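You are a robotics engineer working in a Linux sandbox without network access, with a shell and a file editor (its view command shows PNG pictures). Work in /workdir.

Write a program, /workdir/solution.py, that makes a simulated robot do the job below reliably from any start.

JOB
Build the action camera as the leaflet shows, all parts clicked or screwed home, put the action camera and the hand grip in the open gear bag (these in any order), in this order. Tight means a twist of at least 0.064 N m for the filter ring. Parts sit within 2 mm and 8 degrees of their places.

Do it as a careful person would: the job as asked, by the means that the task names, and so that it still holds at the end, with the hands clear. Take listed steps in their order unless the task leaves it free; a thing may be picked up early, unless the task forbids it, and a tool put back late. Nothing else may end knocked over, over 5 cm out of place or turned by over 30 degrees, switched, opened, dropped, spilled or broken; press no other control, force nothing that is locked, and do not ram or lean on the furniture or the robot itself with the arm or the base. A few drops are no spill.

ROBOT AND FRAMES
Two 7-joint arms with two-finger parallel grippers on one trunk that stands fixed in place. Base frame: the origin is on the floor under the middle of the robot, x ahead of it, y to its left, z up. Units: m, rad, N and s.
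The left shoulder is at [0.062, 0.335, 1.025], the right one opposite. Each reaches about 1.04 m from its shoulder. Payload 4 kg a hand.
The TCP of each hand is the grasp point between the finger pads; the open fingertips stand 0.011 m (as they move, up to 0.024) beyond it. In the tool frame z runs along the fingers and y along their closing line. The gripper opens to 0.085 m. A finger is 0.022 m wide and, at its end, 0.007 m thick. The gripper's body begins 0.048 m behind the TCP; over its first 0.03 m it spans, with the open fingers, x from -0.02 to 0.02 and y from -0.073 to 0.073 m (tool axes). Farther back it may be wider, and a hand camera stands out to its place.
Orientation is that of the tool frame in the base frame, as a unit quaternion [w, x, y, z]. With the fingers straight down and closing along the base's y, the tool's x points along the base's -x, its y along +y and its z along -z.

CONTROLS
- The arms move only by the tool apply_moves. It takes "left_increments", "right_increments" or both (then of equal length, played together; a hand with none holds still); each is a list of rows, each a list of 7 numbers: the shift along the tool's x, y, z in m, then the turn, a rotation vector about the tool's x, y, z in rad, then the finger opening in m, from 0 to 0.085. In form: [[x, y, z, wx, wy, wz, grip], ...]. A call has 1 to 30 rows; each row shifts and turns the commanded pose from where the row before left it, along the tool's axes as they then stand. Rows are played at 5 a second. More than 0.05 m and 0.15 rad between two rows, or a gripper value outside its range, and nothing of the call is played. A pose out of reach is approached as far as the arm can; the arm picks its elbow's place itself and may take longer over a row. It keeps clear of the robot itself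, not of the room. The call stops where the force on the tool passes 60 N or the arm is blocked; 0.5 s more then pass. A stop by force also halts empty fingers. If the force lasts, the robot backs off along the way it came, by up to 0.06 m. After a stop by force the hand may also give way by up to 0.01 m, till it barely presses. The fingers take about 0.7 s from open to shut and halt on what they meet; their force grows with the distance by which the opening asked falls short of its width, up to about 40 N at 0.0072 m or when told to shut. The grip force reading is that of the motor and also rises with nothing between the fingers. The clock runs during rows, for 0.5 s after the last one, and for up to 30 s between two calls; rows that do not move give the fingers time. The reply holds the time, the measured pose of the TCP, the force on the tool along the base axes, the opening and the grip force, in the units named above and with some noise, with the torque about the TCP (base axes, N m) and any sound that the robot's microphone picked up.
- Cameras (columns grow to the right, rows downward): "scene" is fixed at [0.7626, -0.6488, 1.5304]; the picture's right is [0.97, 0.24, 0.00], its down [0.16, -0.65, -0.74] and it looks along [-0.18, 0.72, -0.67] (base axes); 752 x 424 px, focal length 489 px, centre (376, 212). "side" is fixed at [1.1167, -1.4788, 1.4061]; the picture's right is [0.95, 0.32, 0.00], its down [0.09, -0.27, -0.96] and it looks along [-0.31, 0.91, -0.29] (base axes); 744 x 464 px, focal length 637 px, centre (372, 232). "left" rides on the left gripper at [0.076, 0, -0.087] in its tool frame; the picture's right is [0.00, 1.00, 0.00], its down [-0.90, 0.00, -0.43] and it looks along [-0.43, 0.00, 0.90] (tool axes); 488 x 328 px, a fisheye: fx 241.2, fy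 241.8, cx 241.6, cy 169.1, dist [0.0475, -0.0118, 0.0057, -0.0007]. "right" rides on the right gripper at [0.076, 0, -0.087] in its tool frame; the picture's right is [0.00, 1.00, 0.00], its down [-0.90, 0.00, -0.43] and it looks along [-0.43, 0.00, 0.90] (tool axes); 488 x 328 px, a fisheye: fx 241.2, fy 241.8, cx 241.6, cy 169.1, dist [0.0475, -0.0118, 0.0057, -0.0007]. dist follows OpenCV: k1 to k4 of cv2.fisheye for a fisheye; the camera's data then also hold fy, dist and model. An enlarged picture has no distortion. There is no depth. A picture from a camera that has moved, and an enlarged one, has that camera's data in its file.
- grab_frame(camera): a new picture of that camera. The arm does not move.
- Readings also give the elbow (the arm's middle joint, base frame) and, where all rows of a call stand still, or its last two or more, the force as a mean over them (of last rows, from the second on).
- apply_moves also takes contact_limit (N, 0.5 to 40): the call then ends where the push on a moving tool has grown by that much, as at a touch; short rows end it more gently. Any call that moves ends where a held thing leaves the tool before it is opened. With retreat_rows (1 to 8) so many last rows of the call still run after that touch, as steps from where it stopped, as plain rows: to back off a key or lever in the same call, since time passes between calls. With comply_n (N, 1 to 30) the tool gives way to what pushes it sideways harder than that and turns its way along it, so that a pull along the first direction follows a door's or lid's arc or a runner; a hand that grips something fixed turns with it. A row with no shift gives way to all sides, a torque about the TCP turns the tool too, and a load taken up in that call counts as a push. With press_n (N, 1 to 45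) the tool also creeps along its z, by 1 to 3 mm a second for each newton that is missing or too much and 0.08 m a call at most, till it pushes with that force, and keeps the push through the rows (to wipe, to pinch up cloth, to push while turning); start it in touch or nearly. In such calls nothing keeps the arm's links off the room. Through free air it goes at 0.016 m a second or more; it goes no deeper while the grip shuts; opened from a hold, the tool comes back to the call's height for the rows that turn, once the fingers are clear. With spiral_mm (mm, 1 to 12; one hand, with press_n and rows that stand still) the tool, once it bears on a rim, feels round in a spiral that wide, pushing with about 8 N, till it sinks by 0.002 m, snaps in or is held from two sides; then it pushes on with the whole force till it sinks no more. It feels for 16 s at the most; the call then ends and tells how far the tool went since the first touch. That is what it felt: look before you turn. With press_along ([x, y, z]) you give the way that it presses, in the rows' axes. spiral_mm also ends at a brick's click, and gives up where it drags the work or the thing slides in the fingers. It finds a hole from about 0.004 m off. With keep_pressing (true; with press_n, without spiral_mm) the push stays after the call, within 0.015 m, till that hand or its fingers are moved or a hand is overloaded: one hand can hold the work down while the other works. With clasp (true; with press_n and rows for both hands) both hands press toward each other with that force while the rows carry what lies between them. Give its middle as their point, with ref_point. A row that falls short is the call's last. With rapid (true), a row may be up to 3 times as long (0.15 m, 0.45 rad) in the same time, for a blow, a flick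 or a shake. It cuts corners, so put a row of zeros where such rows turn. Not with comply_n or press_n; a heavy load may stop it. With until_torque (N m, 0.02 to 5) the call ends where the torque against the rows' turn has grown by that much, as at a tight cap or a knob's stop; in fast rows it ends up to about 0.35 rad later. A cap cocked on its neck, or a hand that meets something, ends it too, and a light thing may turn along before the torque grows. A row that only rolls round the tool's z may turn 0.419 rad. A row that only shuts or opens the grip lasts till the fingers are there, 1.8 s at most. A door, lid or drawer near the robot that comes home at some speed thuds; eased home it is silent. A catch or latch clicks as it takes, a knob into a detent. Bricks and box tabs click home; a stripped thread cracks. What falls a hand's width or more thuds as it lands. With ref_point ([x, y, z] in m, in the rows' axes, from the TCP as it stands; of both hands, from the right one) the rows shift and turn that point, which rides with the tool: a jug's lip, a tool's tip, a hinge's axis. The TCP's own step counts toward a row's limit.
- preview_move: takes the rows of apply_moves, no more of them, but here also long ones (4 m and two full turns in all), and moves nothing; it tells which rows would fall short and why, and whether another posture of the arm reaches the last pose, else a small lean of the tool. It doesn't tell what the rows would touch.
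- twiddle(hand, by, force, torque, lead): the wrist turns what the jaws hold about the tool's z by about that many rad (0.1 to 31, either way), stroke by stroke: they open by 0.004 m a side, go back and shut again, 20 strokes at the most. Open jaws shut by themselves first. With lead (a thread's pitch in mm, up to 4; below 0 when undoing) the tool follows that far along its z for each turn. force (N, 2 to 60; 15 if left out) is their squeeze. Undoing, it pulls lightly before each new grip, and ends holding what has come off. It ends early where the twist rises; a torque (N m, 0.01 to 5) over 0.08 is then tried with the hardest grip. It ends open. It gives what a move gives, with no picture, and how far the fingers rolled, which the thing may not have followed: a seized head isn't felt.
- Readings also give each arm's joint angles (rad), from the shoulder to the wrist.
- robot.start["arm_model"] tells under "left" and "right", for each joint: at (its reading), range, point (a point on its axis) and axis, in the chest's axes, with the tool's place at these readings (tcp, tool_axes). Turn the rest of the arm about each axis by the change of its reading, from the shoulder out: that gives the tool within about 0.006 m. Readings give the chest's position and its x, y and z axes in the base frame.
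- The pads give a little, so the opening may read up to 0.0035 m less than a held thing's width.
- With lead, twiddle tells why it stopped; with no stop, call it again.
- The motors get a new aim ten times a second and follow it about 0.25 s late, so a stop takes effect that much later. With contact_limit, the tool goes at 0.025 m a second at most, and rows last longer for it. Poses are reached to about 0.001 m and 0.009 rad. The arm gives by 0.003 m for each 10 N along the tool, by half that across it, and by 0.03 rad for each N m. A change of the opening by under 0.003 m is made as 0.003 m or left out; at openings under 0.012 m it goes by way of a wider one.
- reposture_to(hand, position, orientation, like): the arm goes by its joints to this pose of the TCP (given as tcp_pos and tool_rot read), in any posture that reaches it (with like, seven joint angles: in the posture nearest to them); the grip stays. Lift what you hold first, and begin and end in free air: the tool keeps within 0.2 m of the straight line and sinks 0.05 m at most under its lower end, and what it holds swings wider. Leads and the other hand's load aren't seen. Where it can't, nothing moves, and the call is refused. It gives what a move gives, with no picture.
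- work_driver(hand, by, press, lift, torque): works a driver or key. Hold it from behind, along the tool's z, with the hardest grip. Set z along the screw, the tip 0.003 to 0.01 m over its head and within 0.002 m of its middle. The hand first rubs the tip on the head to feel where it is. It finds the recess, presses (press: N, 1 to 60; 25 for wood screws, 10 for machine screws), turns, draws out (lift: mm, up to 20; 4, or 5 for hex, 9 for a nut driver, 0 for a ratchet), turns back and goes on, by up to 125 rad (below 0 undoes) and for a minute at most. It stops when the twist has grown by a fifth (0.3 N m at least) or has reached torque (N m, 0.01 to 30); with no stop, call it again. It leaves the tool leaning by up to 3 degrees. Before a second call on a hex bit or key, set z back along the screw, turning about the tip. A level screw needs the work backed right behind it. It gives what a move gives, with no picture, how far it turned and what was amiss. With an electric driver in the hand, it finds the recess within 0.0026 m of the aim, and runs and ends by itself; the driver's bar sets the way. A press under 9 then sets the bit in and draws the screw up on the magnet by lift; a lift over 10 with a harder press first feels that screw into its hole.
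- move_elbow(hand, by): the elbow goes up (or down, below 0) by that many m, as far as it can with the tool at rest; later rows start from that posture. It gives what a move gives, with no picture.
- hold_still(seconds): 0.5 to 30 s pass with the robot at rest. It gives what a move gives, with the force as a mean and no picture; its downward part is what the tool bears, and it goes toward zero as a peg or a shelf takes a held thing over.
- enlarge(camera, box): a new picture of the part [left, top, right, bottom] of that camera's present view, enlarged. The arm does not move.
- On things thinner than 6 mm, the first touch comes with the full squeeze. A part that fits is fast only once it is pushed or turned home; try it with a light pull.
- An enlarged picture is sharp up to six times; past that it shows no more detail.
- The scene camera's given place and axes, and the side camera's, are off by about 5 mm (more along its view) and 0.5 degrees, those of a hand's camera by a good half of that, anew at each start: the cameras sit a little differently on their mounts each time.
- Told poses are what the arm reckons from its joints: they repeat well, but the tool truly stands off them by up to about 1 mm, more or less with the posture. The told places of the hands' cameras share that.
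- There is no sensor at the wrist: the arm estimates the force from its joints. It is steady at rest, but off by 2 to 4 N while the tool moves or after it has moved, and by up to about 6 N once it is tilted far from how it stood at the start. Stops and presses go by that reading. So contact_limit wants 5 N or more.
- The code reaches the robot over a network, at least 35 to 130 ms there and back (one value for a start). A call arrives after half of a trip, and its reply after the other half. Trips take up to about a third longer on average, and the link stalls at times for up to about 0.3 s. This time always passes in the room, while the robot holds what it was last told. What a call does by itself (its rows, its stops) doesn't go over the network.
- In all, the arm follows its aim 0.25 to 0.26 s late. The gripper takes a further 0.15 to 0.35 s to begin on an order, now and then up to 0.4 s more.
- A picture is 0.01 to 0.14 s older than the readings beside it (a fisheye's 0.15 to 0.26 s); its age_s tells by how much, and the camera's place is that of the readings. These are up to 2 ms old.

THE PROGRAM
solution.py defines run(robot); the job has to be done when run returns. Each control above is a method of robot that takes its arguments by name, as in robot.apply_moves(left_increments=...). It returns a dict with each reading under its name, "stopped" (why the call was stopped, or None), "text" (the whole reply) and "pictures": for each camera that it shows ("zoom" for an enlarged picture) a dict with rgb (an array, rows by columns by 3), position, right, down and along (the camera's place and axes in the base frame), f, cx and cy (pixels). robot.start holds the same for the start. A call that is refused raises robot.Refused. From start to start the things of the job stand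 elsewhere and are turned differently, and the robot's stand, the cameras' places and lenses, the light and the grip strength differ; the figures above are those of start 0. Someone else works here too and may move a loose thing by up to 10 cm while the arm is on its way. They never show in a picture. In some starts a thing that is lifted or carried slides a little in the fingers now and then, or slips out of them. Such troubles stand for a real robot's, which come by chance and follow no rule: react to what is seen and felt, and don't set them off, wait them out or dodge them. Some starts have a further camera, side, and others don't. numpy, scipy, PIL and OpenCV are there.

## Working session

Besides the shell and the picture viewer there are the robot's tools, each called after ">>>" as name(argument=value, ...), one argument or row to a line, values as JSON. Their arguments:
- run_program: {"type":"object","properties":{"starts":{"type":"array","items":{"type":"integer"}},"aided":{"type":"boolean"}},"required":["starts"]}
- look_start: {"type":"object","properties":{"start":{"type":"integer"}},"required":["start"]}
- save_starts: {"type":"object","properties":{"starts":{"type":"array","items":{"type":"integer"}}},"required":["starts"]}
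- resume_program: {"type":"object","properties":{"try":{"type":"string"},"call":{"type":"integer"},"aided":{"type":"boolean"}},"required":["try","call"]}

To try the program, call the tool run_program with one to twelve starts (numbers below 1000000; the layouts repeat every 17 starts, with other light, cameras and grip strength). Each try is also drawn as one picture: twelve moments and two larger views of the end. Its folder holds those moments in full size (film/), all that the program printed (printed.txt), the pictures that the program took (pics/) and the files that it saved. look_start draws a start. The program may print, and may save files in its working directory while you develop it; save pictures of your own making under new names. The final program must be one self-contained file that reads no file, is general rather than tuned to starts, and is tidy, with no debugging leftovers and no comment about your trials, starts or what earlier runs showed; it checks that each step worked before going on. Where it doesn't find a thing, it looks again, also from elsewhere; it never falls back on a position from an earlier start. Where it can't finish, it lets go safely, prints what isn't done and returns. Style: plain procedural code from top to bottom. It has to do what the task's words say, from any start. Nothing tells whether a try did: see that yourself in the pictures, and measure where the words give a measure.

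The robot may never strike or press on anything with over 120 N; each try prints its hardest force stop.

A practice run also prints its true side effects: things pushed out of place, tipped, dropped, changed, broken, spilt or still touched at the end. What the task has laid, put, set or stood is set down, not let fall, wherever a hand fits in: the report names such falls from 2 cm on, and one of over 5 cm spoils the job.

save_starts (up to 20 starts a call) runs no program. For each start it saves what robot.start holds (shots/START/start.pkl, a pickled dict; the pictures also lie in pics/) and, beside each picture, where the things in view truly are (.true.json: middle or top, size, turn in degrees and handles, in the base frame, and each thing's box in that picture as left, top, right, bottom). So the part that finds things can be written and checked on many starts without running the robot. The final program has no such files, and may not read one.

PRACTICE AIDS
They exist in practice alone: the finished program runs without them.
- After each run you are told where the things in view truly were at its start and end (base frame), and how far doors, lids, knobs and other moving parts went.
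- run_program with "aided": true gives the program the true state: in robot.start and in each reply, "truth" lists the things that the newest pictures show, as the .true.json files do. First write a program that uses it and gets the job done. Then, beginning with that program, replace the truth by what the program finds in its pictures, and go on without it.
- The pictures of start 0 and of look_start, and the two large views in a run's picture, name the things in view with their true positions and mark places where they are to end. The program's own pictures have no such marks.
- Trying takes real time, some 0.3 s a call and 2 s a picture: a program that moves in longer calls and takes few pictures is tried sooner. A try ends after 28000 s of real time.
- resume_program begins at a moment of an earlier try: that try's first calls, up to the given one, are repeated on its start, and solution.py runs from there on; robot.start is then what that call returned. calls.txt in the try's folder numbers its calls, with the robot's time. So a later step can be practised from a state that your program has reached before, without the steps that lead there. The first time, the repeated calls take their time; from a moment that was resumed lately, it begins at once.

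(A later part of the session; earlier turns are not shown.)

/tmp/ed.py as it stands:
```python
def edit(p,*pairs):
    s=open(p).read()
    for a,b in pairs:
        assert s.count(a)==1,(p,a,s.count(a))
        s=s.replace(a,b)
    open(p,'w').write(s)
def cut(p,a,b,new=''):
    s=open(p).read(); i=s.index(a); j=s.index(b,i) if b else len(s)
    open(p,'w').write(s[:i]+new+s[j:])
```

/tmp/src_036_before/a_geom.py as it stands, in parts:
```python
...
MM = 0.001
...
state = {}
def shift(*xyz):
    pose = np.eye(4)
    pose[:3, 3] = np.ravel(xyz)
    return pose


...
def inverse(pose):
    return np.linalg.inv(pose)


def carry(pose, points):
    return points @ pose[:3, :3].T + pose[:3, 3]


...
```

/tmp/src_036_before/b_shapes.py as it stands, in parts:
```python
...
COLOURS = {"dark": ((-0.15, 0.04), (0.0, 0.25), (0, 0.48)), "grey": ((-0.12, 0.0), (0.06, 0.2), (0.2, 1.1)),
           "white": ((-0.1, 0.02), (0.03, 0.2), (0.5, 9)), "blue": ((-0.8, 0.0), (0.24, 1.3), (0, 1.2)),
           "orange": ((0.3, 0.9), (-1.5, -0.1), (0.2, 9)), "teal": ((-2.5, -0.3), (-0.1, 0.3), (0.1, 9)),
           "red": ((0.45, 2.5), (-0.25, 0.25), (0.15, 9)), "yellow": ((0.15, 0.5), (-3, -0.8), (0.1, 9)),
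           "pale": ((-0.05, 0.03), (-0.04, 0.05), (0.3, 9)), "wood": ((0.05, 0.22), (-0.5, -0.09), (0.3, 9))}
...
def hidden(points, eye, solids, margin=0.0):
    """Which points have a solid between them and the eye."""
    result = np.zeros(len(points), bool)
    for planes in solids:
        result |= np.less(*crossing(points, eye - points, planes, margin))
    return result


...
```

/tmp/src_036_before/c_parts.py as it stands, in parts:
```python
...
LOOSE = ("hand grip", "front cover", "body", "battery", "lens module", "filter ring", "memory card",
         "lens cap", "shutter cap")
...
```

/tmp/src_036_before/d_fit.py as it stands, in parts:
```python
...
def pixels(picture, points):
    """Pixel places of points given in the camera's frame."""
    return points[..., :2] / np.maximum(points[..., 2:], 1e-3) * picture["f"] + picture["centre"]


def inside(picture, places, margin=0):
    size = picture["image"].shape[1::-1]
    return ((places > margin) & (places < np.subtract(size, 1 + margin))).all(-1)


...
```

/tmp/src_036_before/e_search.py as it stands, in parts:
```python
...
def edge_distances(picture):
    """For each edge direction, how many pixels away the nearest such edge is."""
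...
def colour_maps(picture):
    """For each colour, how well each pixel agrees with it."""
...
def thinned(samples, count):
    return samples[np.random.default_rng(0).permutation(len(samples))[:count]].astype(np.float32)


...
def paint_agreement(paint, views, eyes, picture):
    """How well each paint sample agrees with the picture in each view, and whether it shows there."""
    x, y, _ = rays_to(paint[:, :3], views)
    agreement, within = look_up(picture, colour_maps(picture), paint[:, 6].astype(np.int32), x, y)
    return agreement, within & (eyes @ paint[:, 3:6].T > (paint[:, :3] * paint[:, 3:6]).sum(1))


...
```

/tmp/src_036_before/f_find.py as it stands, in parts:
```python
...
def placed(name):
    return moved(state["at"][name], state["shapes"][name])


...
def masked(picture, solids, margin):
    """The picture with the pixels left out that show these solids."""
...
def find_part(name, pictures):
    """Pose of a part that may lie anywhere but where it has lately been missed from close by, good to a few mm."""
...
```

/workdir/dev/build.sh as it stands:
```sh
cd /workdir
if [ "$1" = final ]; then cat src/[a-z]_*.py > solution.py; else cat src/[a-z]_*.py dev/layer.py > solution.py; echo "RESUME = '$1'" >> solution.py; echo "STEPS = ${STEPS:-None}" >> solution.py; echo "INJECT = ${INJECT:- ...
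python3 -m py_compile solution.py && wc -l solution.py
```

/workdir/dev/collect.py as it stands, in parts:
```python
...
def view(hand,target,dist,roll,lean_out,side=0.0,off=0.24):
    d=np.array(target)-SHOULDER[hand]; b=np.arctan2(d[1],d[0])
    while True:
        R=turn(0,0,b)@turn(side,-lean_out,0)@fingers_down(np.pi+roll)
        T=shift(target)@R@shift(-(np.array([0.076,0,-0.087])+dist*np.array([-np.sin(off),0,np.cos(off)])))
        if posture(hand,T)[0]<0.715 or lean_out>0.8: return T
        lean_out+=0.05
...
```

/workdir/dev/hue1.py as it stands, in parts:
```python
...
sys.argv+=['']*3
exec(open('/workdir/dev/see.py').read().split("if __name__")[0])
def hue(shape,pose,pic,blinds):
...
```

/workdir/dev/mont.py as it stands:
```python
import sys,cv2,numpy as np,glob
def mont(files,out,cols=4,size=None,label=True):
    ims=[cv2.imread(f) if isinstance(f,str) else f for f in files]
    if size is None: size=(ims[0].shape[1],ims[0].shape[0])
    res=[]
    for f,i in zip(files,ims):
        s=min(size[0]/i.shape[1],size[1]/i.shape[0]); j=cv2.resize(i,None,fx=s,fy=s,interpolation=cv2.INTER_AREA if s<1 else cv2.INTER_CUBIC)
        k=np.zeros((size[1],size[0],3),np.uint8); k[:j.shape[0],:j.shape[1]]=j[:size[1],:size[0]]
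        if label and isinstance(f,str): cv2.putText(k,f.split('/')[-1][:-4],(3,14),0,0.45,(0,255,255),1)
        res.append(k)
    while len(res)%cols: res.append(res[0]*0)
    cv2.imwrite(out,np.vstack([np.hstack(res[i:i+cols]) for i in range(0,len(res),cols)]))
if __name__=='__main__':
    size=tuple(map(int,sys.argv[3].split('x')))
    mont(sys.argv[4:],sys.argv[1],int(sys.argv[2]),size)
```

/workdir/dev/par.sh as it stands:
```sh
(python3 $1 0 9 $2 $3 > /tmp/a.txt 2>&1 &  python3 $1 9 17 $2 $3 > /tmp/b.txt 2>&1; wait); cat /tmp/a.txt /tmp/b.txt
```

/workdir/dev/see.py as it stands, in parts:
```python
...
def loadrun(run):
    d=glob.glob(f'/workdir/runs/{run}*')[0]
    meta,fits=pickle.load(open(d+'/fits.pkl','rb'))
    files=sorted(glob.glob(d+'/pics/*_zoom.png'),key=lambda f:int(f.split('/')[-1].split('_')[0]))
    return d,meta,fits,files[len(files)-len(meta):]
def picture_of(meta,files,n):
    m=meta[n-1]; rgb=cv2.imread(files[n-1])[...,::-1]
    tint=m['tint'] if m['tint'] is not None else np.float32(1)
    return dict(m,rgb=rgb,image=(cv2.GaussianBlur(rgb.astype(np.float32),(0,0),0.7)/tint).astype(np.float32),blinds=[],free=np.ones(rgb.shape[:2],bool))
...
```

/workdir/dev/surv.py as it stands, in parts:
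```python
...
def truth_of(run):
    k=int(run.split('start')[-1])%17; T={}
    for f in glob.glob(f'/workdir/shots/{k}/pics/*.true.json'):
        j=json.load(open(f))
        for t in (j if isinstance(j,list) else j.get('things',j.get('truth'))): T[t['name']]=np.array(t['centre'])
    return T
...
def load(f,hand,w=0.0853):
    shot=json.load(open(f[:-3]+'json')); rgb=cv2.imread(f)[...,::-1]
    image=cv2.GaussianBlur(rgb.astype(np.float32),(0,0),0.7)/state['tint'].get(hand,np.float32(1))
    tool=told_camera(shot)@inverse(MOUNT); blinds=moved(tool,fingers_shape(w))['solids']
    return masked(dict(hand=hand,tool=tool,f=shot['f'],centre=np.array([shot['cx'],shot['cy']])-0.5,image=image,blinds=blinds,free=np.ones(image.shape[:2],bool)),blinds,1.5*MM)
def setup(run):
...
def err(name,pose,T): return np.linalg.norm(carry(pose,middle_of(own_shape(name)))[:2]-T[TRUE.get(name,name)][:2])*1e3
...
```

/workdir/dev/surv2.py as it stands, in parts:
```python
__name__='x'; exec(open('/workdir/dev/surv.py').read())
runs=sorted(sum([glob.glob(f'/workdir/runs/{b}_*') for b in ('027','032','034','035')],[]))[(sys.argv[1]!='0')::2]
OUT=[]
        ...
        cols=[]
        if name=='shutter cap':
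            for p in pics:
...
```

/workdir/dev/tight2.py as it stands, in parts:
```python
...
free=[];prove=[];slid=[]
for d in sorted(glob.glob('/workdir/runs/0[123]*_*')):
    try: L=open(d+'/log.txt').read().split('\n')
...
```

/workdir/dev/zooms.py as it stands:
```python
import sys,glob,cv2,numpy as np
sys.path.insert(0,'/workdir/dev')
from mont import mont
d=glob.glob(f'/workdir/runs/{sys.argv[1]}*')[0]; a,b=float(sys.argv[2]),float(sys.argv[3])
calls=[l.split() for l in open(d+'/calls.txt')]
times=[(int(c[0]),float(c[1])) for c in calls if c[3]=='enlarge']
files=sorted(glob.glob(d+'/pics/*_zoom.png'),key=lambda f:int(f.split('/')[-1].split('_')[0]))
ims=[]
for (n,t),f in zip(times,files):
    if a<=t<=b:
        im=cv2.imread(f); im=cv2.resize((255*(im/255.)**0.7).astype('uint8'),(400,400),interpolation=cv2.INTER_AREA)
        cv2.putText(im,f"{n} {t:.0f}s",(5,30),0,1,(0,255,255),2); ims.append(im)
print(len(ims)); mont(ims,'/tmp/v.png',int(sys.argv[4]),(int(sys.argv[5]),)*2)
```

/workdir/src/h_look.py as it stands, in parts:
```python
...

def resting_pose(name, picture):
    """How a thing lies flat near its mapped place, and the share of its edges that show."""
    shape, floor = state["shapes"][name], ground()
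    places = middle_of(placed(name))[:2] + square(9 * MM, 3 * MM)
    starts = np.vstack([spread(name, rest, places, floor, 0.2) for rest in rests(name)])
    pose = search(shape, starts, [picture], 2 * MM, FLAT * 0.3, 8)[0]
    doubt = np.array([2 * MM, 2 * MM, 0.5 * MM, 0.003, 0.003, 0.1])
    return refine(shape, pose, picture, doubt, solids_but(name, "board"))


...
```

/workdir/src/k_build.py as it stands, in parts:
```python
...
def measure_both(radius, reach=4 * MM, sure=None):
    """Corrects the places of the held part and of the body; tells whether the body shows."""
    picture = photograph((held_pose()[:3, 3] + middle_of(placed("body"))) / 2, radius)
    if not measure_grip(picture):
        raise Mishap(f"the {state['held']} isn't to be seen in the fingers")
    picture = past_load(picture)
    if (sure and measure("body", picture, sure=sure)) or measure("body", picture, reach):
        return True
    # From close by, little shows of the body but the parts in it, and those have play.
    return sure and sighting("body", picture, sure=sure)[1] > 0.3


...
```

```bash
cd /workdir/dev; cat > red1.py <<'E'
import sys,glob,pickle,cv2,numpy as np
sys.argv=['x']; __name__='x'; exec(open('/workdir/dev/see.py').read())
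R=[];B=[]
for d in sorted(glob.glob('/workdir/runs/027_*')+glob.glob('/workdir/runs/01[678]_*')):
    try: _,meta,fits,files=loadrun(d.split('/')[-1])
    except Exception: continue
    for colour,acc,cap in (('red',R,'shutter cap'),('orange',B,'battery')):
        seen=set()
        for f in fits:
            P=f['shape']['paint']; k=P[:,6]==list(COLOURS).index(colour)
            if f['n'] in seen or f['share']<0.7 or k.mean()<0.5 or f['by'] not in('sighting','resting_pose'): continue
            seen.add(f['n']); p=picture_of(meta,files,f['n']); cam=f['tool']@f['mount']; view=inverse(cam)@f['pose']; eye=inverse(view)[:3,3]
            P=P[k&(((eye-P[:,:3])*P[:,3:6]).sum(1)>0)]; P=P[~hidden(carry(f['pose'],P[:,:3]),cam[:3,3],f['blinds'],0.001)]
            u=pixels(p,carry(view,P[:,:3])); u=u[inside(p,u,1)].round().astype(int)
            if len(u)>5: v=p['image'][u[:,1],u[:,0]]+8; acc.append(np.median(np.log(v/v[:,1:2]),0))
    del meta,fits
for n,a in (('cap',R),('battery',B)):
    a=np.array(a); print(n,len(a),'r/g',np.percentile(a[:,0],(0,2,10,50,100)).round(2),'b/g',np.percentile(a[:,2],(0,2,50,90,98,100)).round(2))
E
python3 red1.py; python3 - <<'E'
import pickle,numpy as np
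np.set_printoptions(precision=2,suppress=True,linewidth=200)
O=pickle.load(open('/tmp/surv2_0.pkl','rb'))+pickle.load(open('/tmp/surv2_9.pkl','rb'))
for n in ('battery','lens module','memory card','front cover'):
    print(n,'; '.join(f"{r.split('start')[1]}(L{int(r.split('start')[1])%17}) {x[n][0]:.2f} e{x[n][1]:.0f} f{x[n][2]:.2f}@{x[n][3][:2]}" for r,x in O if x[n][0]-x[n][2]<0.1 or x[n][0]<0.2 or x[n][1]>15))
E
```

```text
cap 68 r/g [0.44 0.5  0.59 0.74 1.39] b/g [-0.19 -0.16  0.    0.05  0.06  0.07]
battery 135 r/g [0.26 0.33 0.39 0.57 0.68] b/g [-0.99 -0.93 -0.55 -0.25 -0.19 -0.16]
battery 125(L6) 0.39 e3 f0.33@[0.61 0.3 ]; 6160(L6) 0.41 e4 f0.34@[0.6  0.29]; 124(L5) 0.13 e14 f0.16@[0.85 0.3 ]; 142(L6) 0.29 e9 f0.33@[0.6  0.29]
lens module 119(L0) 0.21 e3 f0.21@[ 0.24 -0.11]; 137(L1) 0.27 e2 f0.17@[ 0.51 -0.11]; 141(L5) 0.23 e8 f0.17@[ 0.46 -0.02]; 153(L0) 0.22 e3 f0.20@[ 0.24 -0.11]; 120(L1) 0.26 e1 f0.21@[0.24 0.11]; 124(L5) 0.08 e15 f0.06@[ 0.47 -0.02]; 136(L0) 0.18 e5 f0.19@[0.28 0.16]; 9163(L0) 0.19 e3 f0.15@[0.27 0.16]
memory card 119(L0) 0.38 e2 f0.38@[0.47 0.18]; 147(L11) 0.19 e3 f-0.01@[0.45 0.07]; 153(L0) 0.43 e2 f0.38@[0.48 0.19]; 124(L5) -0.04 e12 f0.06@[0.32 0.04]; 130(L11) 0.19 e2 f0.14@[0.57 0.2 ]; 134(L15) 0.34 e3 f0.24@[ 0.64 -0.27]; 136(L0) 0.45 e2 f0.36@[0.47 0.19]; 12166(L11) 0.27 e2 f0.19@[0.54 0.2 ]; 9163(L0) 0.33 e1 f0.27@[0.46 0.17]
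front cover 121(L2) 0.25 e2 f0.17@[ 0.42 -0.19]; 1155(L16) 0.23 e17 f0.18@[ 0.72 -0.11]; 138(L2) 0.19 e30 f0.10@[ 0.45 -0.21]
```

```bash
cd /workdir/dev; cat > surv4.py <<'E'
__name__='x'; exec(open('/workdir/dev/surv.py').read())
runs=sorted(sum([glob.glob(f'/workdir/runs/{b}_*') for b in ('027','032','034','035')],[]))[(sys.argv[1]!='0')::2]
V=[((0.45,2.5),(-0.25,0.25)),((0.5,2.5),(-0.15,0.25)),((0.56,2.5),(-0.15,0.25)),((0.62,2.5),(-0.1,0.25))]
OUT=[]; name='shutter cap'
for run in runs:
    T=truth_of(run); COLOURS['red']=(*V[0],(0.15,9)); pics=setup(run)
    for n in LOOSE[:-1]:
        pose,score=find_part(n,pics)
        if score>.12: state['at'][n]=pose
        if score>.25: pics=[masked(p,placed(n)['solids'],MM) for p in pics]
    for p in pics: edge_distances(p)
    row=[]
    for v in V:
        COLOURS['red']=(*v,(0.15,9))
        for p in pics: p.pop('colours',None); colour_maps(p)
        pose,score=find_part(name,pics)
        true=shift(*T[name][:2],0.749)
        state['missed'][name]=[true@shift(x,y,0) for x,y in ((.004,.004),(-.004,.004),(.004,-.004),(-.004,-.004))]; s2=find_part(name,pics)[1]; state['missed'][name]=[]
        row.append((score,err(name,pose,T),s2))
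    OUT.append((run,row))
pickle.dump(OUT,open(f'/tmp/surv4_{sys.argv[1]}.pkl','wb'))
E
sh par.sh surv4.py; python3 - <<'E'
import pickle,numpy as np
O=pickle.load(open('/tmp/surv4_0.pkl','rb'))+pickle.load(open('/tmp/surv4_9.pkl','rb'))
A=np.array([r for _,r in O])
for k in range(A.shape[1]):
    a=A[:,k]; ok=a[:,1]<15
    print(k,'wrong',[O[i][0].split('start')[1] for i in np.flatnonzero(~ok)],'true score',np.sort(a[ok,0])[:5].round(2),'median %.2f'%np.median(a[ok,0]),'false',np.sort(a[:,2])[::-1][:6].round(2),'margin',np.sort((a[:,0]-a[:,2])[ok])[:6].round(2))
E
```

```text
0 wrong ['147', '124', '130', '12166'] true score [0.64 0.64 0.66 0.7  0.71] median 0.88 false [0.63 0.52 0.41 0.4  0.39 0.39] margin [0.27 0.32 0.33 0.38 0.41 0.46]
1 wrong ['124'] true score [0.38 0.4  0.41 0.62 0.63] median 0.86 false [0.35 0.35 0.27 0.26 0.25 0.24] margin [0.16 0.18 0.3  0.34 0.5  0.51]
2 wrong ['124'] true score [0.39 0.39 0.4  0.61 0.62] median 0.85 false [0.23 0.09 0.06 0.05 0.04 0.  ] margin [0.39 0.39 0.4  0.59 0.61 0.62]
3 wrong ['124'] true score [0.38 0.38 0.39 0.59 0.61] median 0.82 false [0.17 0.07 0.   0.   0.   0.  ] margin [0.38 0.38 0.39 0.59 0.61 0.62]
```

```bash
cd /workdir; python3 - <<'E'
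exec(open('dev/ed.py').read())
edit('src/b_shapes.py',('"red": ((0.45, 2.5), (-0.25, 0.25), (0.15, 9))','"red": ((0.56, 2.5), (-0.15, 0.25), (0.15, 9))'))
E
cd dev; cat > red2.py <<'E'
import sys,glob,pickle,cv2,numpy as np
sys.argv=['x']; __name__='x'; exec(open('/workdir/dev/see.py').read())
R=[]
for d in sorted(glob.glob('/workdir/runs/0[123]*_*')):
    try: _,meta,fits,files=loadrun(d.split('/')[-1])
    except Exception: continue
    seen=set()
    for f in fits:
        P=f['shape']['paint']
        if f['n'] in seen or f['share']<0.5 or (P[:,6]==list(COLOURS).index('red')).mean()<0.5 or f['by'] not in('sighting','resting_pose'): continue
        seen.add(f['n']); view=inverse(f['tool']@f['mount'])@f['pose']; row=[]
        for v in (((0.45,2.5),(-0.25,0.25)),((0.56,2.5),(-0.15,0.25))):
            COLOURS['red']=(*v,(0.15,9)); p=picture_of(meta,files,f['n'])
            a,s=paint_agreement(thinned(P,200),view[None],inverse(view)[None,:3,3],p); row.append(float((a*s).sum()/max(s.sum(),1)))
        R.append((round(row[1],2),round(row[0],2),d.split('/')[-1],f['n'],f['by'],round(float(f['share']),2)))
    del meta,fits
print(len(R)); [print(r) for r in sorted(R)[:8]]
E
python3 red2.py; grep -n enlarge ../runs/035_start7161/calls.txt | awk '{printf "%s ", $2}' | cut -c380-; ls ../runs/035_start7161/film | tr '\n' ' '; python3 zooms.py 035_start7161 625 715 7 200
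```

```text
135
(0.12, 0.69, '027_start121', 28, 'sighting', 0.85)
(0.23, 0.79, '017_start44', 67, 'resting_pose', 0.83)
(0.26, 0.77, '019_start56', 99, 'resting_pose', 0.75)
(0.27, 0.36, '019_start56', 154, 'resting_pose', 0.85)
(0.3, 0.31, '019_start56', 135, 'resting_pose', 0.83)
(0.3, 0.32, '019_start56', 159, 'resting_pose', 0.84)
(0.3, 0.33, '019_start56', 110, 'resting_pose', 0.84)
(0.3, 0.33, '019_start56', 156, 'resting_pose', 0.83)
54.0 561.0 564.4 569.0 572.6 587.1 590.5 599.5 603.1 626.0 641.2 643.8 647.8 660.2 668.8 672.4 675.7 687.1 690.2 703.9 715.2 718.5 721.8 725.6 736.2 739.2 756.0 767.0 773.2 778.8 794.7 808.3 820.6 827.5 833.8 839.6 849.1 854.3 868.3 880.5 
00_0s.png 01_30s.png 02_70s.png 03_139s.png 04_178s.png 05_221s.png 06_282s.png 07_348s.png 08_431s.png 09_599s.png 10_742s.png 11_888s.png 11
```

View /tmp/v.png

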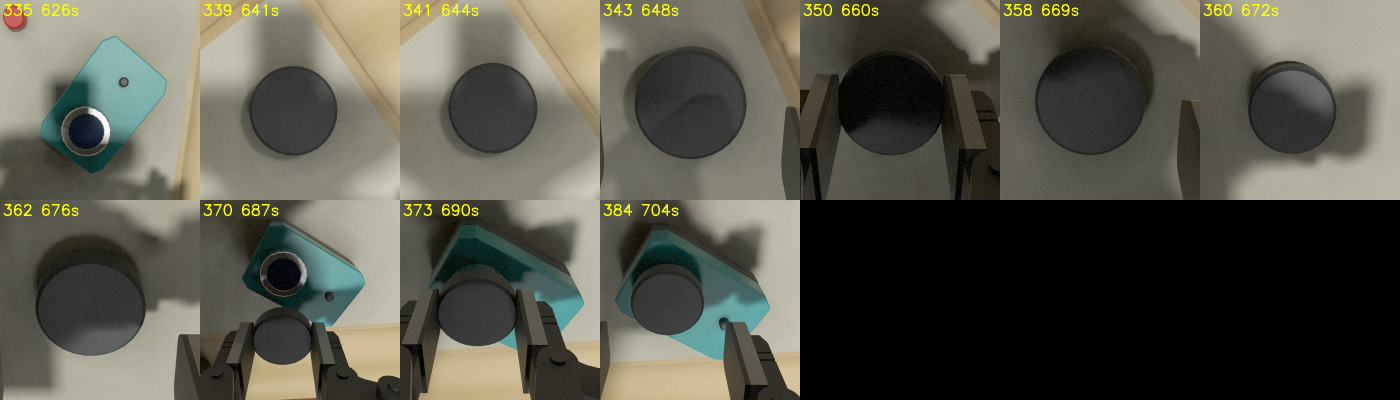

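```bash
cd /workdir/dev; python3 zooms.py 035_start7161 552 604 5 300; awk '$2>570 && $2<586' ../runs/035_start7161/calls.txt | tr '\n' ';'
```

```text
9
316 572.5 s apply_moves;317 572.6 s enlarge;318 573.8 s apply_moves;319 575.6 s apply_moves;320 576.4 s apply_moves;321 577.4 s apply_moves;322 578.8 s apply_moves;323 580.1 s apply_moves;324 581.1 s apply_moves;
```

View /tmp/v.png

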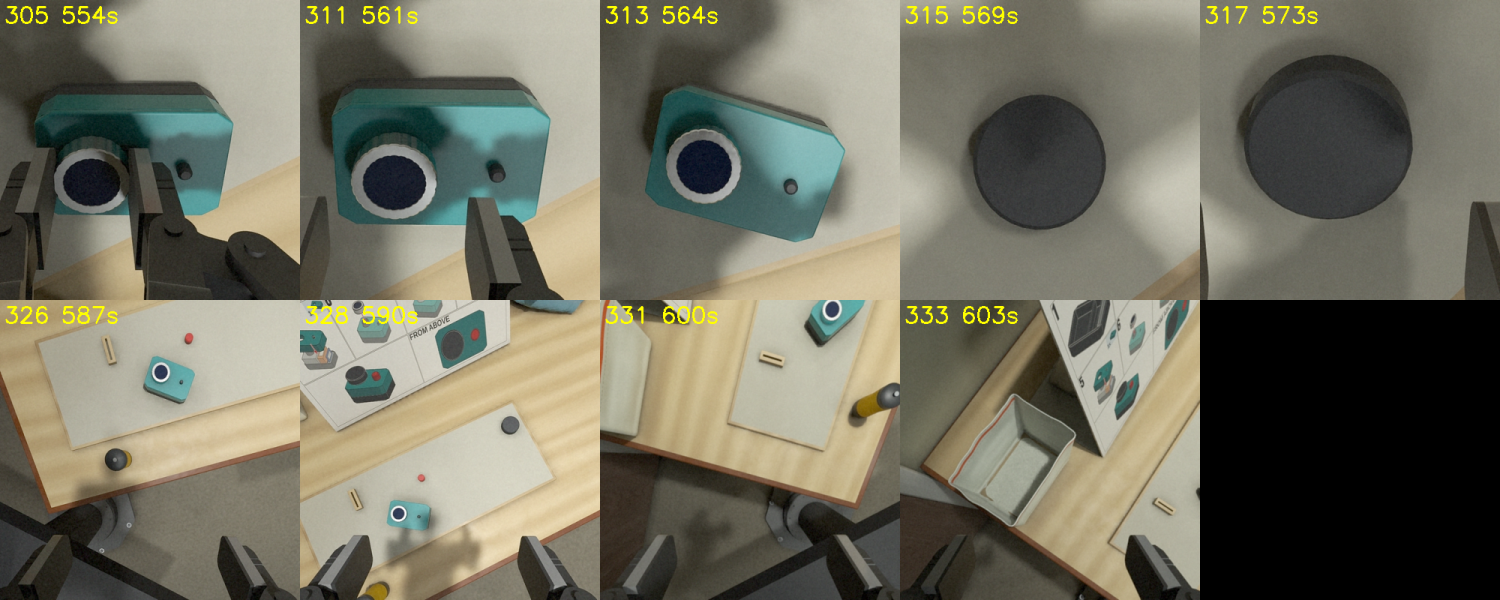

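```bash
cd /workdir; sh dev/build.sh final; diff solution.py /tmp/final_032.py; cp solution.py /tmp/final_036.py
```

```text
1893 solution.py
110c110
<            "red": ((0.56, 2.5), (-0.15, 0.25), (0.15, 9)), "yellow": ((0.15, 0.5), (-3, -0.8), (0.1, 9)),
---
>            "red": ((0.45, 2.5), (-0.25, 0.25), (0.15, 9)), "yellow": ((0.15, 0.5), (-3, -0.8), (0.1, 9)),
```

>>> run_program(
  starts=[155,156,157,158,159,160,161,162,163,164,165,166],
)

```text
start 155: the program ran to its end; ended at 787 s after 435 calls; force stops 0; side effects: none; picture: runs/036_start155/film.png
truly, at the start (base frame, m): action camera middle [0.362, -0.054, 0.756], turned -18.0 degrees; memory card middle [0.445, 0.08, 0.761], turned -90.0 degrees; camera battery middle [0.392, 0.087, 0.761], turned 6.0 degrees; lens module middle [0.476, 0.023, 0.767], turned 171.0 degrees; front cover middle [0.417, -0.207, 0.76], turned 95.0 degrees; filter ring middle [0.34, -0.175, 0.754], turned 20.0 degrees; lens cap middle [0.413, -0.132, 0.754], turned 87.0 degrees; shutter cap middle [0.431, -0.035, 0.753], turned 165.0 degrees; open gear bag middle [0.71, 0.185, 0.794]; hand grip middle [0.55, 0.129, 0.789], turned 17.0 degrees; small work board middle [0.4, -0.05, 0.749], turned -90.0 degrees; camera leaflet middle [0.724, -0.146, 0.873], turned -88.0 degrees
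truly, at the end (base frame, m): action camera middle [0.712, 0.185, 0.748], turned -2.0 degrees; memory card middle [0.741, 0.184, 0.757], turned -2.0 degrees; camera battery middle [0.726, 0.185, 0.757], turned -2.0 degrees; lens module middle [0.697, 0.185, 0.763], turned 178.0 degrees; front cover middle [0.712, 0.185, 0.766], turned -1.0 degrees; filter ring middle [0.697, 0.185, 0.778], turned 66.0 degrees; lens cap middle [0.697, 0.185, 0.781], turned 94.0 degrees; shutter cap middle [0.732, 0.184, 0.777], turned -155.0 degrees; open gear bag middle [0.71, 0.185, 0.794]; hand grip middle [0.714, 0.238, 0.79], turned -23.0 degrees
truly, parts that move: cabin door lever turns from 0 (shut) to 40 (open) degrees: -0 at the start, -0 to -0 on the way, -0 at the end
done

start 156: the program ran to its end; ended at 912 s after 473 calls; force stops 0; side effects: none; picture: runs/036_start156/film.png
truly, at the start (base frame, m): action camera middle [0.651, -0.074, 0.756], turned -71.0 degrees; memory card middle [0.58, 0.053, 0.761], turned -46.0 degrees; camera battery middle [0.465, 0.065, 0.761], turned 126.0 degrees; lens module middle [0.584, -0.001, 0.767], turned 13.0 degrees; front cover middle [0.732, -0.127, 0.76], turned 19.0 degrees; filter ring middle [0.663, -0.167, 0.754], turned -46.0 degrees; lens cap middle [0.727, -0.233, 0.754], turned -46.0 degrees; shutter cap middle [0.568, -0.093, 0.753], turned 102.0 degrees; open gear bag middle [0.69, 0.315, 0.794]; hand grip middle [0.423, 0.126, 0.789], turned 1.0 degrees
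truly, at the end (base frame, m): action camera middle [0.692, 0.317, 0.748], turned -137.0 degrees; memory card middle [0.67, 0.298, 0.757], turned -137.0 degrees; camera battery middle [0.681, 0.308, 0.757], turned 42.0 degrees; lens module middle [0.703, 0.328, 0.763], turned 44.0 degrees; front cover middle [0.692, 0.317, 0.766], turned -136.0 degrees; filter ring middle [0.703, 0.328, 0.778], turned -101.0 degrees; lens cap middle [0.703, 0.328, 0.781], turned 30.0 degrees; shutter cap middle [0.677, 0.304, 0.777], turned 134.0 degrees; open gear bag middle [0.69, 0.315, 0.794]; hand grip middle [0.656, 0.351, 0.79], turned -137.0 degrees; cabin door lever middle [0.644, 0.66, 1.021], turned to -0.0 degrees (shut 0.0, open 40.0)
truly, parts that move: cabin door lever turns from 0 (shut) to 40 (open) degrees: -0 at the start, -0 to -0 on the way, -0 at the end
done

start 157: the program ran to its end; ended at 787 s after 425 calls; force stops 0; side effects: none; picture: runs/036_start157/film.png
truly, at the start (base frame, m): action camera middle [0.541, -0.101, 0.756], turned 25.0 degrees; memory card middle [0.541, 0.018, 0.761], turned -45.0 degrees; camera battery middle [0.605, 0.08, 0.752], turned 81.0 degrees; lens module middle [0.63, -0.029, 0.767], turned 55.0 degrees; front cover middle [0.714, -0.17, 0.76], turned -45.0 degrees; filter ring middle [0.626, -0.202, 0.754], turned -45.0 degrees; lens cap middle [0.699, -0.262, 0.754], turned -9.0 degrees; shutter cap middle [0.624, -0.091, 0.753], turned 178.0 degrees; open gear bag middle [0.654, 0.28, 0.794]; hand grip middle [0.393, -0.088, 0.789], turned -30.0 degrees
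truly, at the end (base frame, m): action camera middle [0.655, 0.283, 0.748], turned 45.0 degrees; memory card middle [0.676, 0.303, 0.757], turned -135.0 degrees; camera battery middle [0.665, 0.293, 0.757], turned -135.0 degrees; lens module middle [0.644, 0.272, 0.763], turned 46.0 degrees; front cover middle [0.655, 0.283, 0.766], turned 46.0 degrees; filter ring middle [0.644, 0.272, 0.778], turned -11.0 degrees; lens cap middle [0.644, 0.272, 0.781], turned 113.0 degrees; shutter cap middle [0.669, 0.297, 0.777], turned -175.0 degrees; open gear bag middle [0.654, 0.28, 0.794]; hand grip middle [0.62, 0.316, 0.79], turned -155.0 degrees; cabin door lever middle [0.608, 0.624, 1.021], turned to -0.0 degrees (shut 0.0, open 40.0); cabin door middle [0.404, 0.828, 0.999], turned to 0.0 degrees (shut 0.0, open 100.0)
truly, parts that move: cabin door lever turns from 0 (shut) to 40 (open) degrees: -0 at the start, -0 to -0 on the way, -0 at the end; cabin door turns from 0 (shut) to 100 (open) degrees: 0 at the start, 0 to 0 on the way, 0 at the end
done

start 158: the program ran to its end; ended at 914 s after 483 calls; force stops 0; side effects: none; picture: runs/036_start158/film.png
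truly, at the start (base frame, m): action camera middle [0.443, -0.03, 0.756], turned 178.0 degrees; memory card middle [0.448, 0.079, 0.761], turned -88.0 degrees; camera battery middle [0.475, 0.127, 0.761], turned -155.0 degrees; lens module middle [0.299, 0.032, 0.764], turned -78.0 degrees; front cover middle [0.44, -0.126, 0.76], turned 154.0 degrees; filter ring middle [0.36, -0.139, 0.754], turned -88.0 degrees; lens cap middle [0.388, -0.228, 0.754], turned -111.0 degrees; shutter cap middle [0.349, -0.081, 0.753], turned 122.0 degrees; open gear bag middle [0.71, 0.185, 0.794]; hand grip middle [0.414, 0.19, 0.798], turned -123.0 degrees; small work board middle [0.407, -0.052, 0.749], turned -88.0 degrees
truly, at the end (base frame, m): action camera middle [0.711, 0.184, 0.748], turned -180.0 degrees; memory card middle [0.683, 0.184, 0.757], turned 0.0 degrees; camera battery middle [0.696, 0.184, 0.757], turned -180.0 degrees; lens module middle [0.726, 0.184, 0.763], turned -1.0 degrees; front cover middle [0.711, 0.184, 0.766], turned -180.0 degrees; filter ring middle [0.726, 0.184, 0.778], turned -56.0 degrees; lens cap middle [0.726, 0.184, 0.781], turned -43.0 degrees; shutter cap middle [0.691, 0.184, 0.777], turned -166.0 degrees; open gear bag middle [0.71, 0.185, 0.794]; hand grip middle [0.711, 0.237, 0.79], turned -172.0 degrees
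truly, parts that move: cabin door lever turns from 0 (shut) to 40 (open) degrees: -0 at the start, -0 to -0 on the way, -0 at the end
done

start 159: the program ran to its end; ended at 891 s after 475 calls; force stops 0; side effects: none; picture: runs/036_start159/film.png
truly, at the start (base frame, m): action camera middle [0.648, -0.139, 0.756], turned 45.0 degrees; memory card middle [0.612, 0.019, 0.761], turned -44.0 degrees; camera battery middle [0.46, 0.047, 0.758], turned 77.0 degrees; lens module middle [0.551, -0.096, 0.767], turned -76.0 degrees; front cover middle [0.788, -0.166, 0.76], turned -44.0 degrees; filter ring middle [0.7, -0.199, 0.754], turned -44.0 degrees; lens cap middle [0.766, -0.263, 0.754], turned -44.0 degrees; shutter cap middle [0.678, -0.068, 0.753], turned 135.0 degrees; open gear bag middle [0.725, 0.28, 0.794]; hand grip middle [0.537, 0.049, 0.798], turned 30.0 degrees
truly, at the end (base frame, m): action camera middle [0.727, 0.281, 0.748], turned 45.0 degrees; memory card middle [0.748, 0.302, 0.757], turned -135.0 degrees; camera battery middle [0.738, 0.291, 0.757], turned 45.0 degrees; lens module middle [0.716, 0.27, 0.763], turned -137.0 degrees; front cover middle [0.727, 0.281, 0.766], turned 44.0 degrees; filter ring middle [0.716, 0.27, 0.778], turned -7.0 degrees; lens cap middle [0.716, 0.27, 0.781], turned 124.0 degrees; shutter cap middle [0.742, 0.295, 0.777], turned -56.0 degrees; open gear bag middle [0.725, 0.28, 0.794]; hand grip middle [0.691, 0.317, 0.79], turned -116.0 degrees; cabin door lever middle [0.679, 0.624, 1.021], turned to -0.0 degrees (shut 0.0, open 40.0)
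truly, parts that move: cabin door lever turns from 0 (shut) to 40 (open) degrees: -0 at the start, -0 to -0 on the way, -0 at the end
done

start 160: the program ran to its end; ended at 937 s after 456 calls; force stops 0; side effects: none; picture: runs/036_start160/film.png
truly, at the start (base frame, m): action camera middle [0.359, 0.015, 0.756], turned 168.0 degrees; memory card middle [0.445, 0.08, 0.761], turned -90.0 degrees; camera battery middle [0.566, 0.174, 0.752], turned -45.0 degrees; lens module middle [0.493, -0.201, 0.767], turned -177.0 degrees; front cover middle [0.435, -0.175, 0.76], turned -90.0 degrees; filter ring middle [0.337, -0.131, 0.754], turned -7.0 degrees; lens cap middle [0.35, -0.227, 0.754], turned -90.0 degrees; shutter cap middle [0.415, -0.04, 0.753], turned -131.0 degrees; open gear bag middle [0.71, 0.185, 0.794]; hand grip middle [0.423, 0.259, 0.757], turned 1.0 degrees; small work board middle [0.4, -0.05, 0.749], turned -90.0 degrees
truly, at the end (base frame, m): action camera middle [0.712, 0.184, 0.748], turned 179.0 degrees; memory card middle [0.684, 0.184, 0.757], turned -1.0 degrees; camera battery middle [0.698, 0.184, 0.757], turned -1.0 degrees; lens module middle [0.727, 0.183, 0.763], turned 178.0 degrees; front cover middle [0.712, 0.184, 0.766], turned 178.0 degrees; filter ring middle [0.727, 0.183, 0.778], turned 15.0 degrees; lens cap middle [0.727, 0.183, 0.781], turned 13.0 degrees; shutter cap middle [0.692, 0.184, 0.777], turned -69.0 degrees; open gear bag middle [0.71, 0.185, 0.794]; hand grip middle [0.71, 0.237, 0.79], turned -97.0 degrees
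truly, parts that move: cabin door lever turns from 0 (shut) to 40 (open) degrees: -0 at the start, -0 to -0 on the way, -0 at the end
done

start 161: the program ran to its end; ended at 928 s after 483 calls; force stops 0; side effects: none; picture: runs/036_start161/film.png
truly, at the start (base frame, m): action camera middle [0.668, -0.1, 0.756], turned -72.0 degrees; memory card middle [0.612, 0.018, 0.761], turned -45.0 degrees; camera battery middle [0.489, 0.052, 0.761], turned -58.0 degrees; lens module middle [0.599, -0.186, 0.764], turned 52.0 degrees; front cover middle [0.785, -0.17, 0.76], turned -45.0 degrees; filter ring middle [0.706, -0.173, 0.754], turned 120.0 degrees; lens cap middle [0.762, -0.267, 0.754], turned -45.0 degrees; shutter cap middle [0.707, -0.239, 0.753], turned 13.0 degrees; open gear bag middle [0.725, 0.28, 0.794]; hand grip middle [0.474, -0.108, 0.789], turned -17.0 degrees
truly, at the end (base frame, m): action camera middle [0.733, 0.289, 0.748], turned -131.0 degrees; memory card middle [0.713, 0.267, 0.757], turned -131.0 degrees; camera battery middle [0.724, 0.279, 0.757], turned -131.0 degrees; lens module middle [0.743, 0.301, 0.763], turned 48.0 degrees; front cover middle [0.733, 0.289, 0.766], turned -132.0 degrees; filter ring middle [0.743, 0.301, 0.778], turned 145.0 degrees; lens cap middle [0.743, 0.301, 0.781], turned 78.0 degrees; shutter cap middle [0.72, 0.274, 0.777], turned -119.0 degrees; open gear bag middle [0.725, 0.28, 0.794]; hand grip middle [0.692, 0.315, 0.79], turned -54.0 degrees; cabin door lever middle [0.679, 0.624, 1.021], turned to -0.0 degrees (shut 0.0, open 40.0)
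truly, parts that move: cabin door lever turns from 0 (shut) to 40 (open) degrees: -0 at the start, -0 to -0 on the way, -0 at the end
done

start 162: the program ran to its end; ended at 1256 s after 603 calls; force stops 0; side effects: none; picture: runs/036_start162/film.png
truly, at the start (base frame, m): action camera middle [0.575, -0.042, 0.756], turned -101.0 degrees; memory card middle [0.541, 0.018, 0.761], turned -45.0 degrees; camera battery middle [0.528, 0.128, 0.756], turned 139.0 degrees; lens module middle [0.519, -0.151, 0.767], turned -67.0 degrees; front cover middle [0.714, -0.17, 0.76], turned -45.0 degrees; filter ring middle [0.588, -0.18, 0.754], turned 83.0 degrees; lens cap middle [0.691, -0.267, 0.754], turned -45.0 degrees; shutter cap middle [0.626, -0.121, 0.753], turned -26.0 degrees; open gear bag middle [0.654, 0.28, 0.794]; hand grip middle [0.524, 0.06, 0.798], turned 81.0 degrees
truly, at the end (base frame, m): action camera middle [0.655, 0.278, 0.748], turned -135.0 degrees; memory card middle [0.634, 0.257, 0.757], turned -135.0 degrees; camera battery middle [0.644, 0.268, 0.757], turned 45.0 degrees; lens module middle [0.666, 0.289, 0.763], turned 43.0 degrees; front cover middle [0.655, 0.278, 0.766], turned -135.0 degrees; filter ring middle [0.666, 0.289, 0.778], turned 48.0 degrees; lens cap middle [0.666, 0.289, 0.781], turned -13.0 degrees; shutter cap middle [0.641, 0.264, 0.777], turned 9.0 degrees; open gear bag middle [0.654, 0.28, 0.794]; hand grip middle [0.623, 0.312, 0.79], turned 178.0 degrees; cabin door lever middle [0.608, 0.624, 1.021], turned to -0.0 degrees (shut 0.0, open 40.0); cabin door middle [0.404, 0.828, 0.999], turned to 0.0 degrees (shut 0.0, open 100.0)
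truly, parts that move: cabin door lever turns from 0 (shut) to 40 (open) degrees: -0 at the start, -0 to -0 on the way, -0 at the end; cabin door turns from 0 (shut) to 100 (open) degrees: 0 at the start, 0 to 0 on the way, 0 at the end
memory card: the memory card slipped out of the fingers
memory card: the memory card slipped out of the fingers
done

start 163: the program ran to its end; ended at 820 s after 441 calls; force stops 0; side effects: none; picture: runs/036_start163/film.png
truly, at the start (base frame, m): action camera middle [0.446, -0.054, 0.756], turned 123.0 degrees; memory card middle [0.545, 0.08, 0.761], turned -90.0 degrees; camera battery middle [0.349, 0.092, 0.752], turned -150.0 degrees; lens module middle [0.575, 0.02, 0.767], turned 24.0 degrees; front cover middle [0.535, -0.175, 0.76], turned -90.0 degrees; filter ring middle [0.475, -0.162, 0.754], turned -136.0 degrees; lens cap middle [0.465, -0.234, 0.754], turned 17.0 degrees; shutter cap middle [0.532, -0.045, 0.753], turned 151.0 degrees; open gear bag middle [0.81, 0.185, 0.794]; hand grip middle [0.458, 0.221, 0.789], turned -173.0 degrees; small work board middle [0.5, -0.05, 0.749], turned -90.0 degrees
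truly, at the end (base frame, m): action camera middle [0.808, 0.185, 0.748], turned -1.0 degrees; memory card middle [0.838, 0.184, 0.757], turned 179.0 degrees; camera battery middle [0.822, 0.184, 0.757], turned 179.0 degrees; lens module middle [0.793, 0.185, 0.763], turned -2.0 degrees; front cover middle [0.808, 0.185, 0.766], turned -1.0 degrees; filter ring middle [0.793, 0.185, 0.778], turned -164.0 degrees; lens cap middle [0.793, 0.185, 0.781], turned 65.0 degrees; shutter cap middle [0.828, 0.185, 0.777], turned 172.0 degrees; open gear bag middle [0.81, 0.185, 0.794]; hand grip middle [0.822, 0.133, 0.79], turned 61.0 degrees
truly, parts that move: cabin door lever turns from 0 (shut) to 40 (open) degrees: -0 at the start, -0 to -0 on the way, -0 at the end
done

start 164: the program ran to its end; ended at 934 s after 515 calls; force stops 0; side effects: none; picture: runs/036_start164/film.png
truly, at the start (base frame, m): action camera middle [0.652, -0.044, 0.756], turned -45.0 degrees; memory card middle [0.606, 0.094, 0.761], turned -45.0 degrees; camera battery middle [0.664, 0.13, 0.747], turned 37.0 degrees; lens module middle [0.685, 0.013, 0.767], turned -37.0 degrees; front cover middle [0.779, -0.093, 0.76], turned -45.0 degrees; filter ring middle [0.699, -0.098, 0.754], turned -18.0 degrees; lens cap middle [0.756, -0.19, 0.754], turned -45.0 degrees; shutter cap middle [0.747, -0.142, 0.753], turned -166.0 degrees; open gear bag middle [0.725, 0.35, 0.794]; hand grip middle [0.584, 0.129, 0.798], turned 146.0 degrees
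truly, at the end (base frame, m): action camera middle [0.729, 0.353, 0.748], turned -137.0 degrees; memory card middle [0.708, 0.333, 0.757], turned -137.0 degrees; camera battery middle [0.719, 0.344, 0.757], turned -137.0 degrees; lens module middle [0.74, 0.364, 0.763], turned -137.0 degrees; front cover middle [0.729, 0.353, 0.766], turned -136.0 degrees; filter ring middle [0.74, 0.364, 0.778], turned -73.0 degrees; lens cap middle [0.74, 0.364, 0.781], turned 6.0 degrees; shutter cap middle [0.714, 0.339, 0.777], turned -134.0 degrees; open gear bag middle [0.725, 0.35, 0.794]; hand grip middle [0.689, 0.386, 0.79], turned 88.0 degrees
truly, parts that move: cabin door lever turns from 0 (shut) to 40 (open) degrees: -0 at the start, -0 to -0 on the way, -0 at the end
done

start 165: the program ran to its end; ended at 789 s after 461 calls; force stops 0; side effects: none; picture: runs/036_start165/film.png
truly, at the start (base frame, m): action camera middle [0.575, -0.159, 0.756], turned -85.0 degrees; memory card middle [0.541, 0.018, 0.761], turned -45.0 degrees; camera battery middle [0.334, 0.013, 0.752], turned -71.0 degrees; lens module middle [0.689, -0.07, 0.767], turned 80.0 degrees; front cover middle [0.753, -0.22, 0.76], turned 120.0 degrees; filter ring middle [0.587, -0.041, 0.754], turned -153.0 degrees; lens cap middle [0.691, -0.267, 0.754], turned -45.0 degrees; shutter cap middle [0.648, -0.178, 0.753], turned -77.0 degrees; open gear bag middle [0.654, 0.28, 0.794]; hand grip middle [0.435, -0.071, 0.798], turned -159.0 degrees; small work board middle [0.601, -0.106, 0.749], turned -45.0 degrees
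truly, at the end (base frame, m): action camera middle [0.656, 0.281, 0.748], turned -136.0 degrees; memory card middle [0.636, 0.262, 0.757], turned -136.0 degrees; camera battery middle [0.646, 0.271, 0.757], turned -136.0 degrees; lens module middle [0.667, 0.292, 0.763], turned 43.0 degrees; front cover middle [0.656, 0.281, 0.766], turned -135.0 degrees; filter ring middle [0.667, 0.292, 0.778], turned -133.0 degrees; lens cap middle [0.667, 0.292, 0.781], turned 67.0 degrees; shutter cap middle [0.642, 0.267, 0.777], turned -48.0 degrees; open gear bag middle [0.654, 0.28, 0.794]; hand grip middle [0.626, 0.311, 0.79], turned -63.0 degrees; cabin door lever middle [0.608, 0.624, 1.021], turned to -0.0 degrees (shut 0.0, open 40.0); cabin door middle [0.404, 0.828, 0.999], turned to 0.0 degrees (shut 0.0, open 100.0)
truly, parts that move: cabin door lever turns from 0 (shut) to 40 (open) degrees: -0 at the start, -0 to -0 on the way, -0 at the end; cabin door turns from 0 (shut) to 100 (open) degrees: 0 at the start, 0 to 0 on the way, 0 at the end
done

start 166: the program ran to its end; ended at 1049 s after 558 calls; force stops 0; side effects: none; picture: runs/036_start166/film.png
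truly, at the start (base frame, m): action camera middle [0.652, -0.055, 0.756], turned -138.0 degrees; memory card middle [0.576, 0.053, 0.761], turned -45.0 degrees; camera battery middle [0.667, 0.124, 0.752], turned -100.0 degrees; lens module middle [0.52, -0.078, 0.767], turned -72.0 degrees; front cover middle [0.75, -0.134, 0.76], turned -45.0 degrees; filter ring middle [0.661, -0.166, 0.754], turned -45.0 degrees; lens cap middle [0.726, -0.231, 0.754], turned -45.0 degrees; shutter cap middle [0.687, -0.213, 0.753], turned -128.0 degrees; open gear bag middle [0.69, 0.315, 0.794]; hand grip middle [0.457, 0.05, 0.798], turned -78.0 degrees; small work board middle [0.636, -0.071, 0.749], turned -45.0 degrees
truly, at the end (base frame, m): action camera middle [0.694, 0.315, 0.748], turned -136.0 degrees; memory card middle [0.673, 0.294, 0.757], turned 44.0 degrees; camera battery middle [0.685, 0.305, 0.757], turned 45.0 degrees; lens module middle [0.705, 0.326, 0.763], turned -137.0 degrees; front cover middle [0.694, 0.315, 0.766], turned -135.0 degrees; filter ring middle [0.705, 0.326, 0.778], turned -11.0 degrees; lens cap middle [0.705, 0.326, 0.781], turned 31.0 degrees; shutter cap middle [0.68, 0.301, 0.777], turned -88.0 degrees; open gear bag middle [0.69, 0.315, 0.794]; hand grip middle [0.66, 0.347, 0.79], turned -55.0 degrees; cabin door lever middle [0.644, 0.66, 1.021], turned to -0.0 degrees (shut 0.0, open 40.0)
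truly, parts that move: cabin door lever turns from 0 (shut) to 40 (open) degrees: -0 at the start, -0 to -0 on the way, -0 at the end
memory card: the memory card slipped out of the fingers
done
```

```bash
cd /workdir && cmp solution.py /tmp/final_036.py && echo same && python3 -m py_compile solution.py && wc -l solution.py && ls runs | tail -15 && grep -nE "open\(|pickle|truth|np\.load|imread|imwrite|\.save\(" solution.py | head
```

```text
same
1893 solution.py
035_start7161
035_start8162
035_start9163
036_start155
036_start156
036_start157
036_start158
036_start159
036_start160
036_start161
036_start162
036_start163
036_start164
036_start165
036_start166
```

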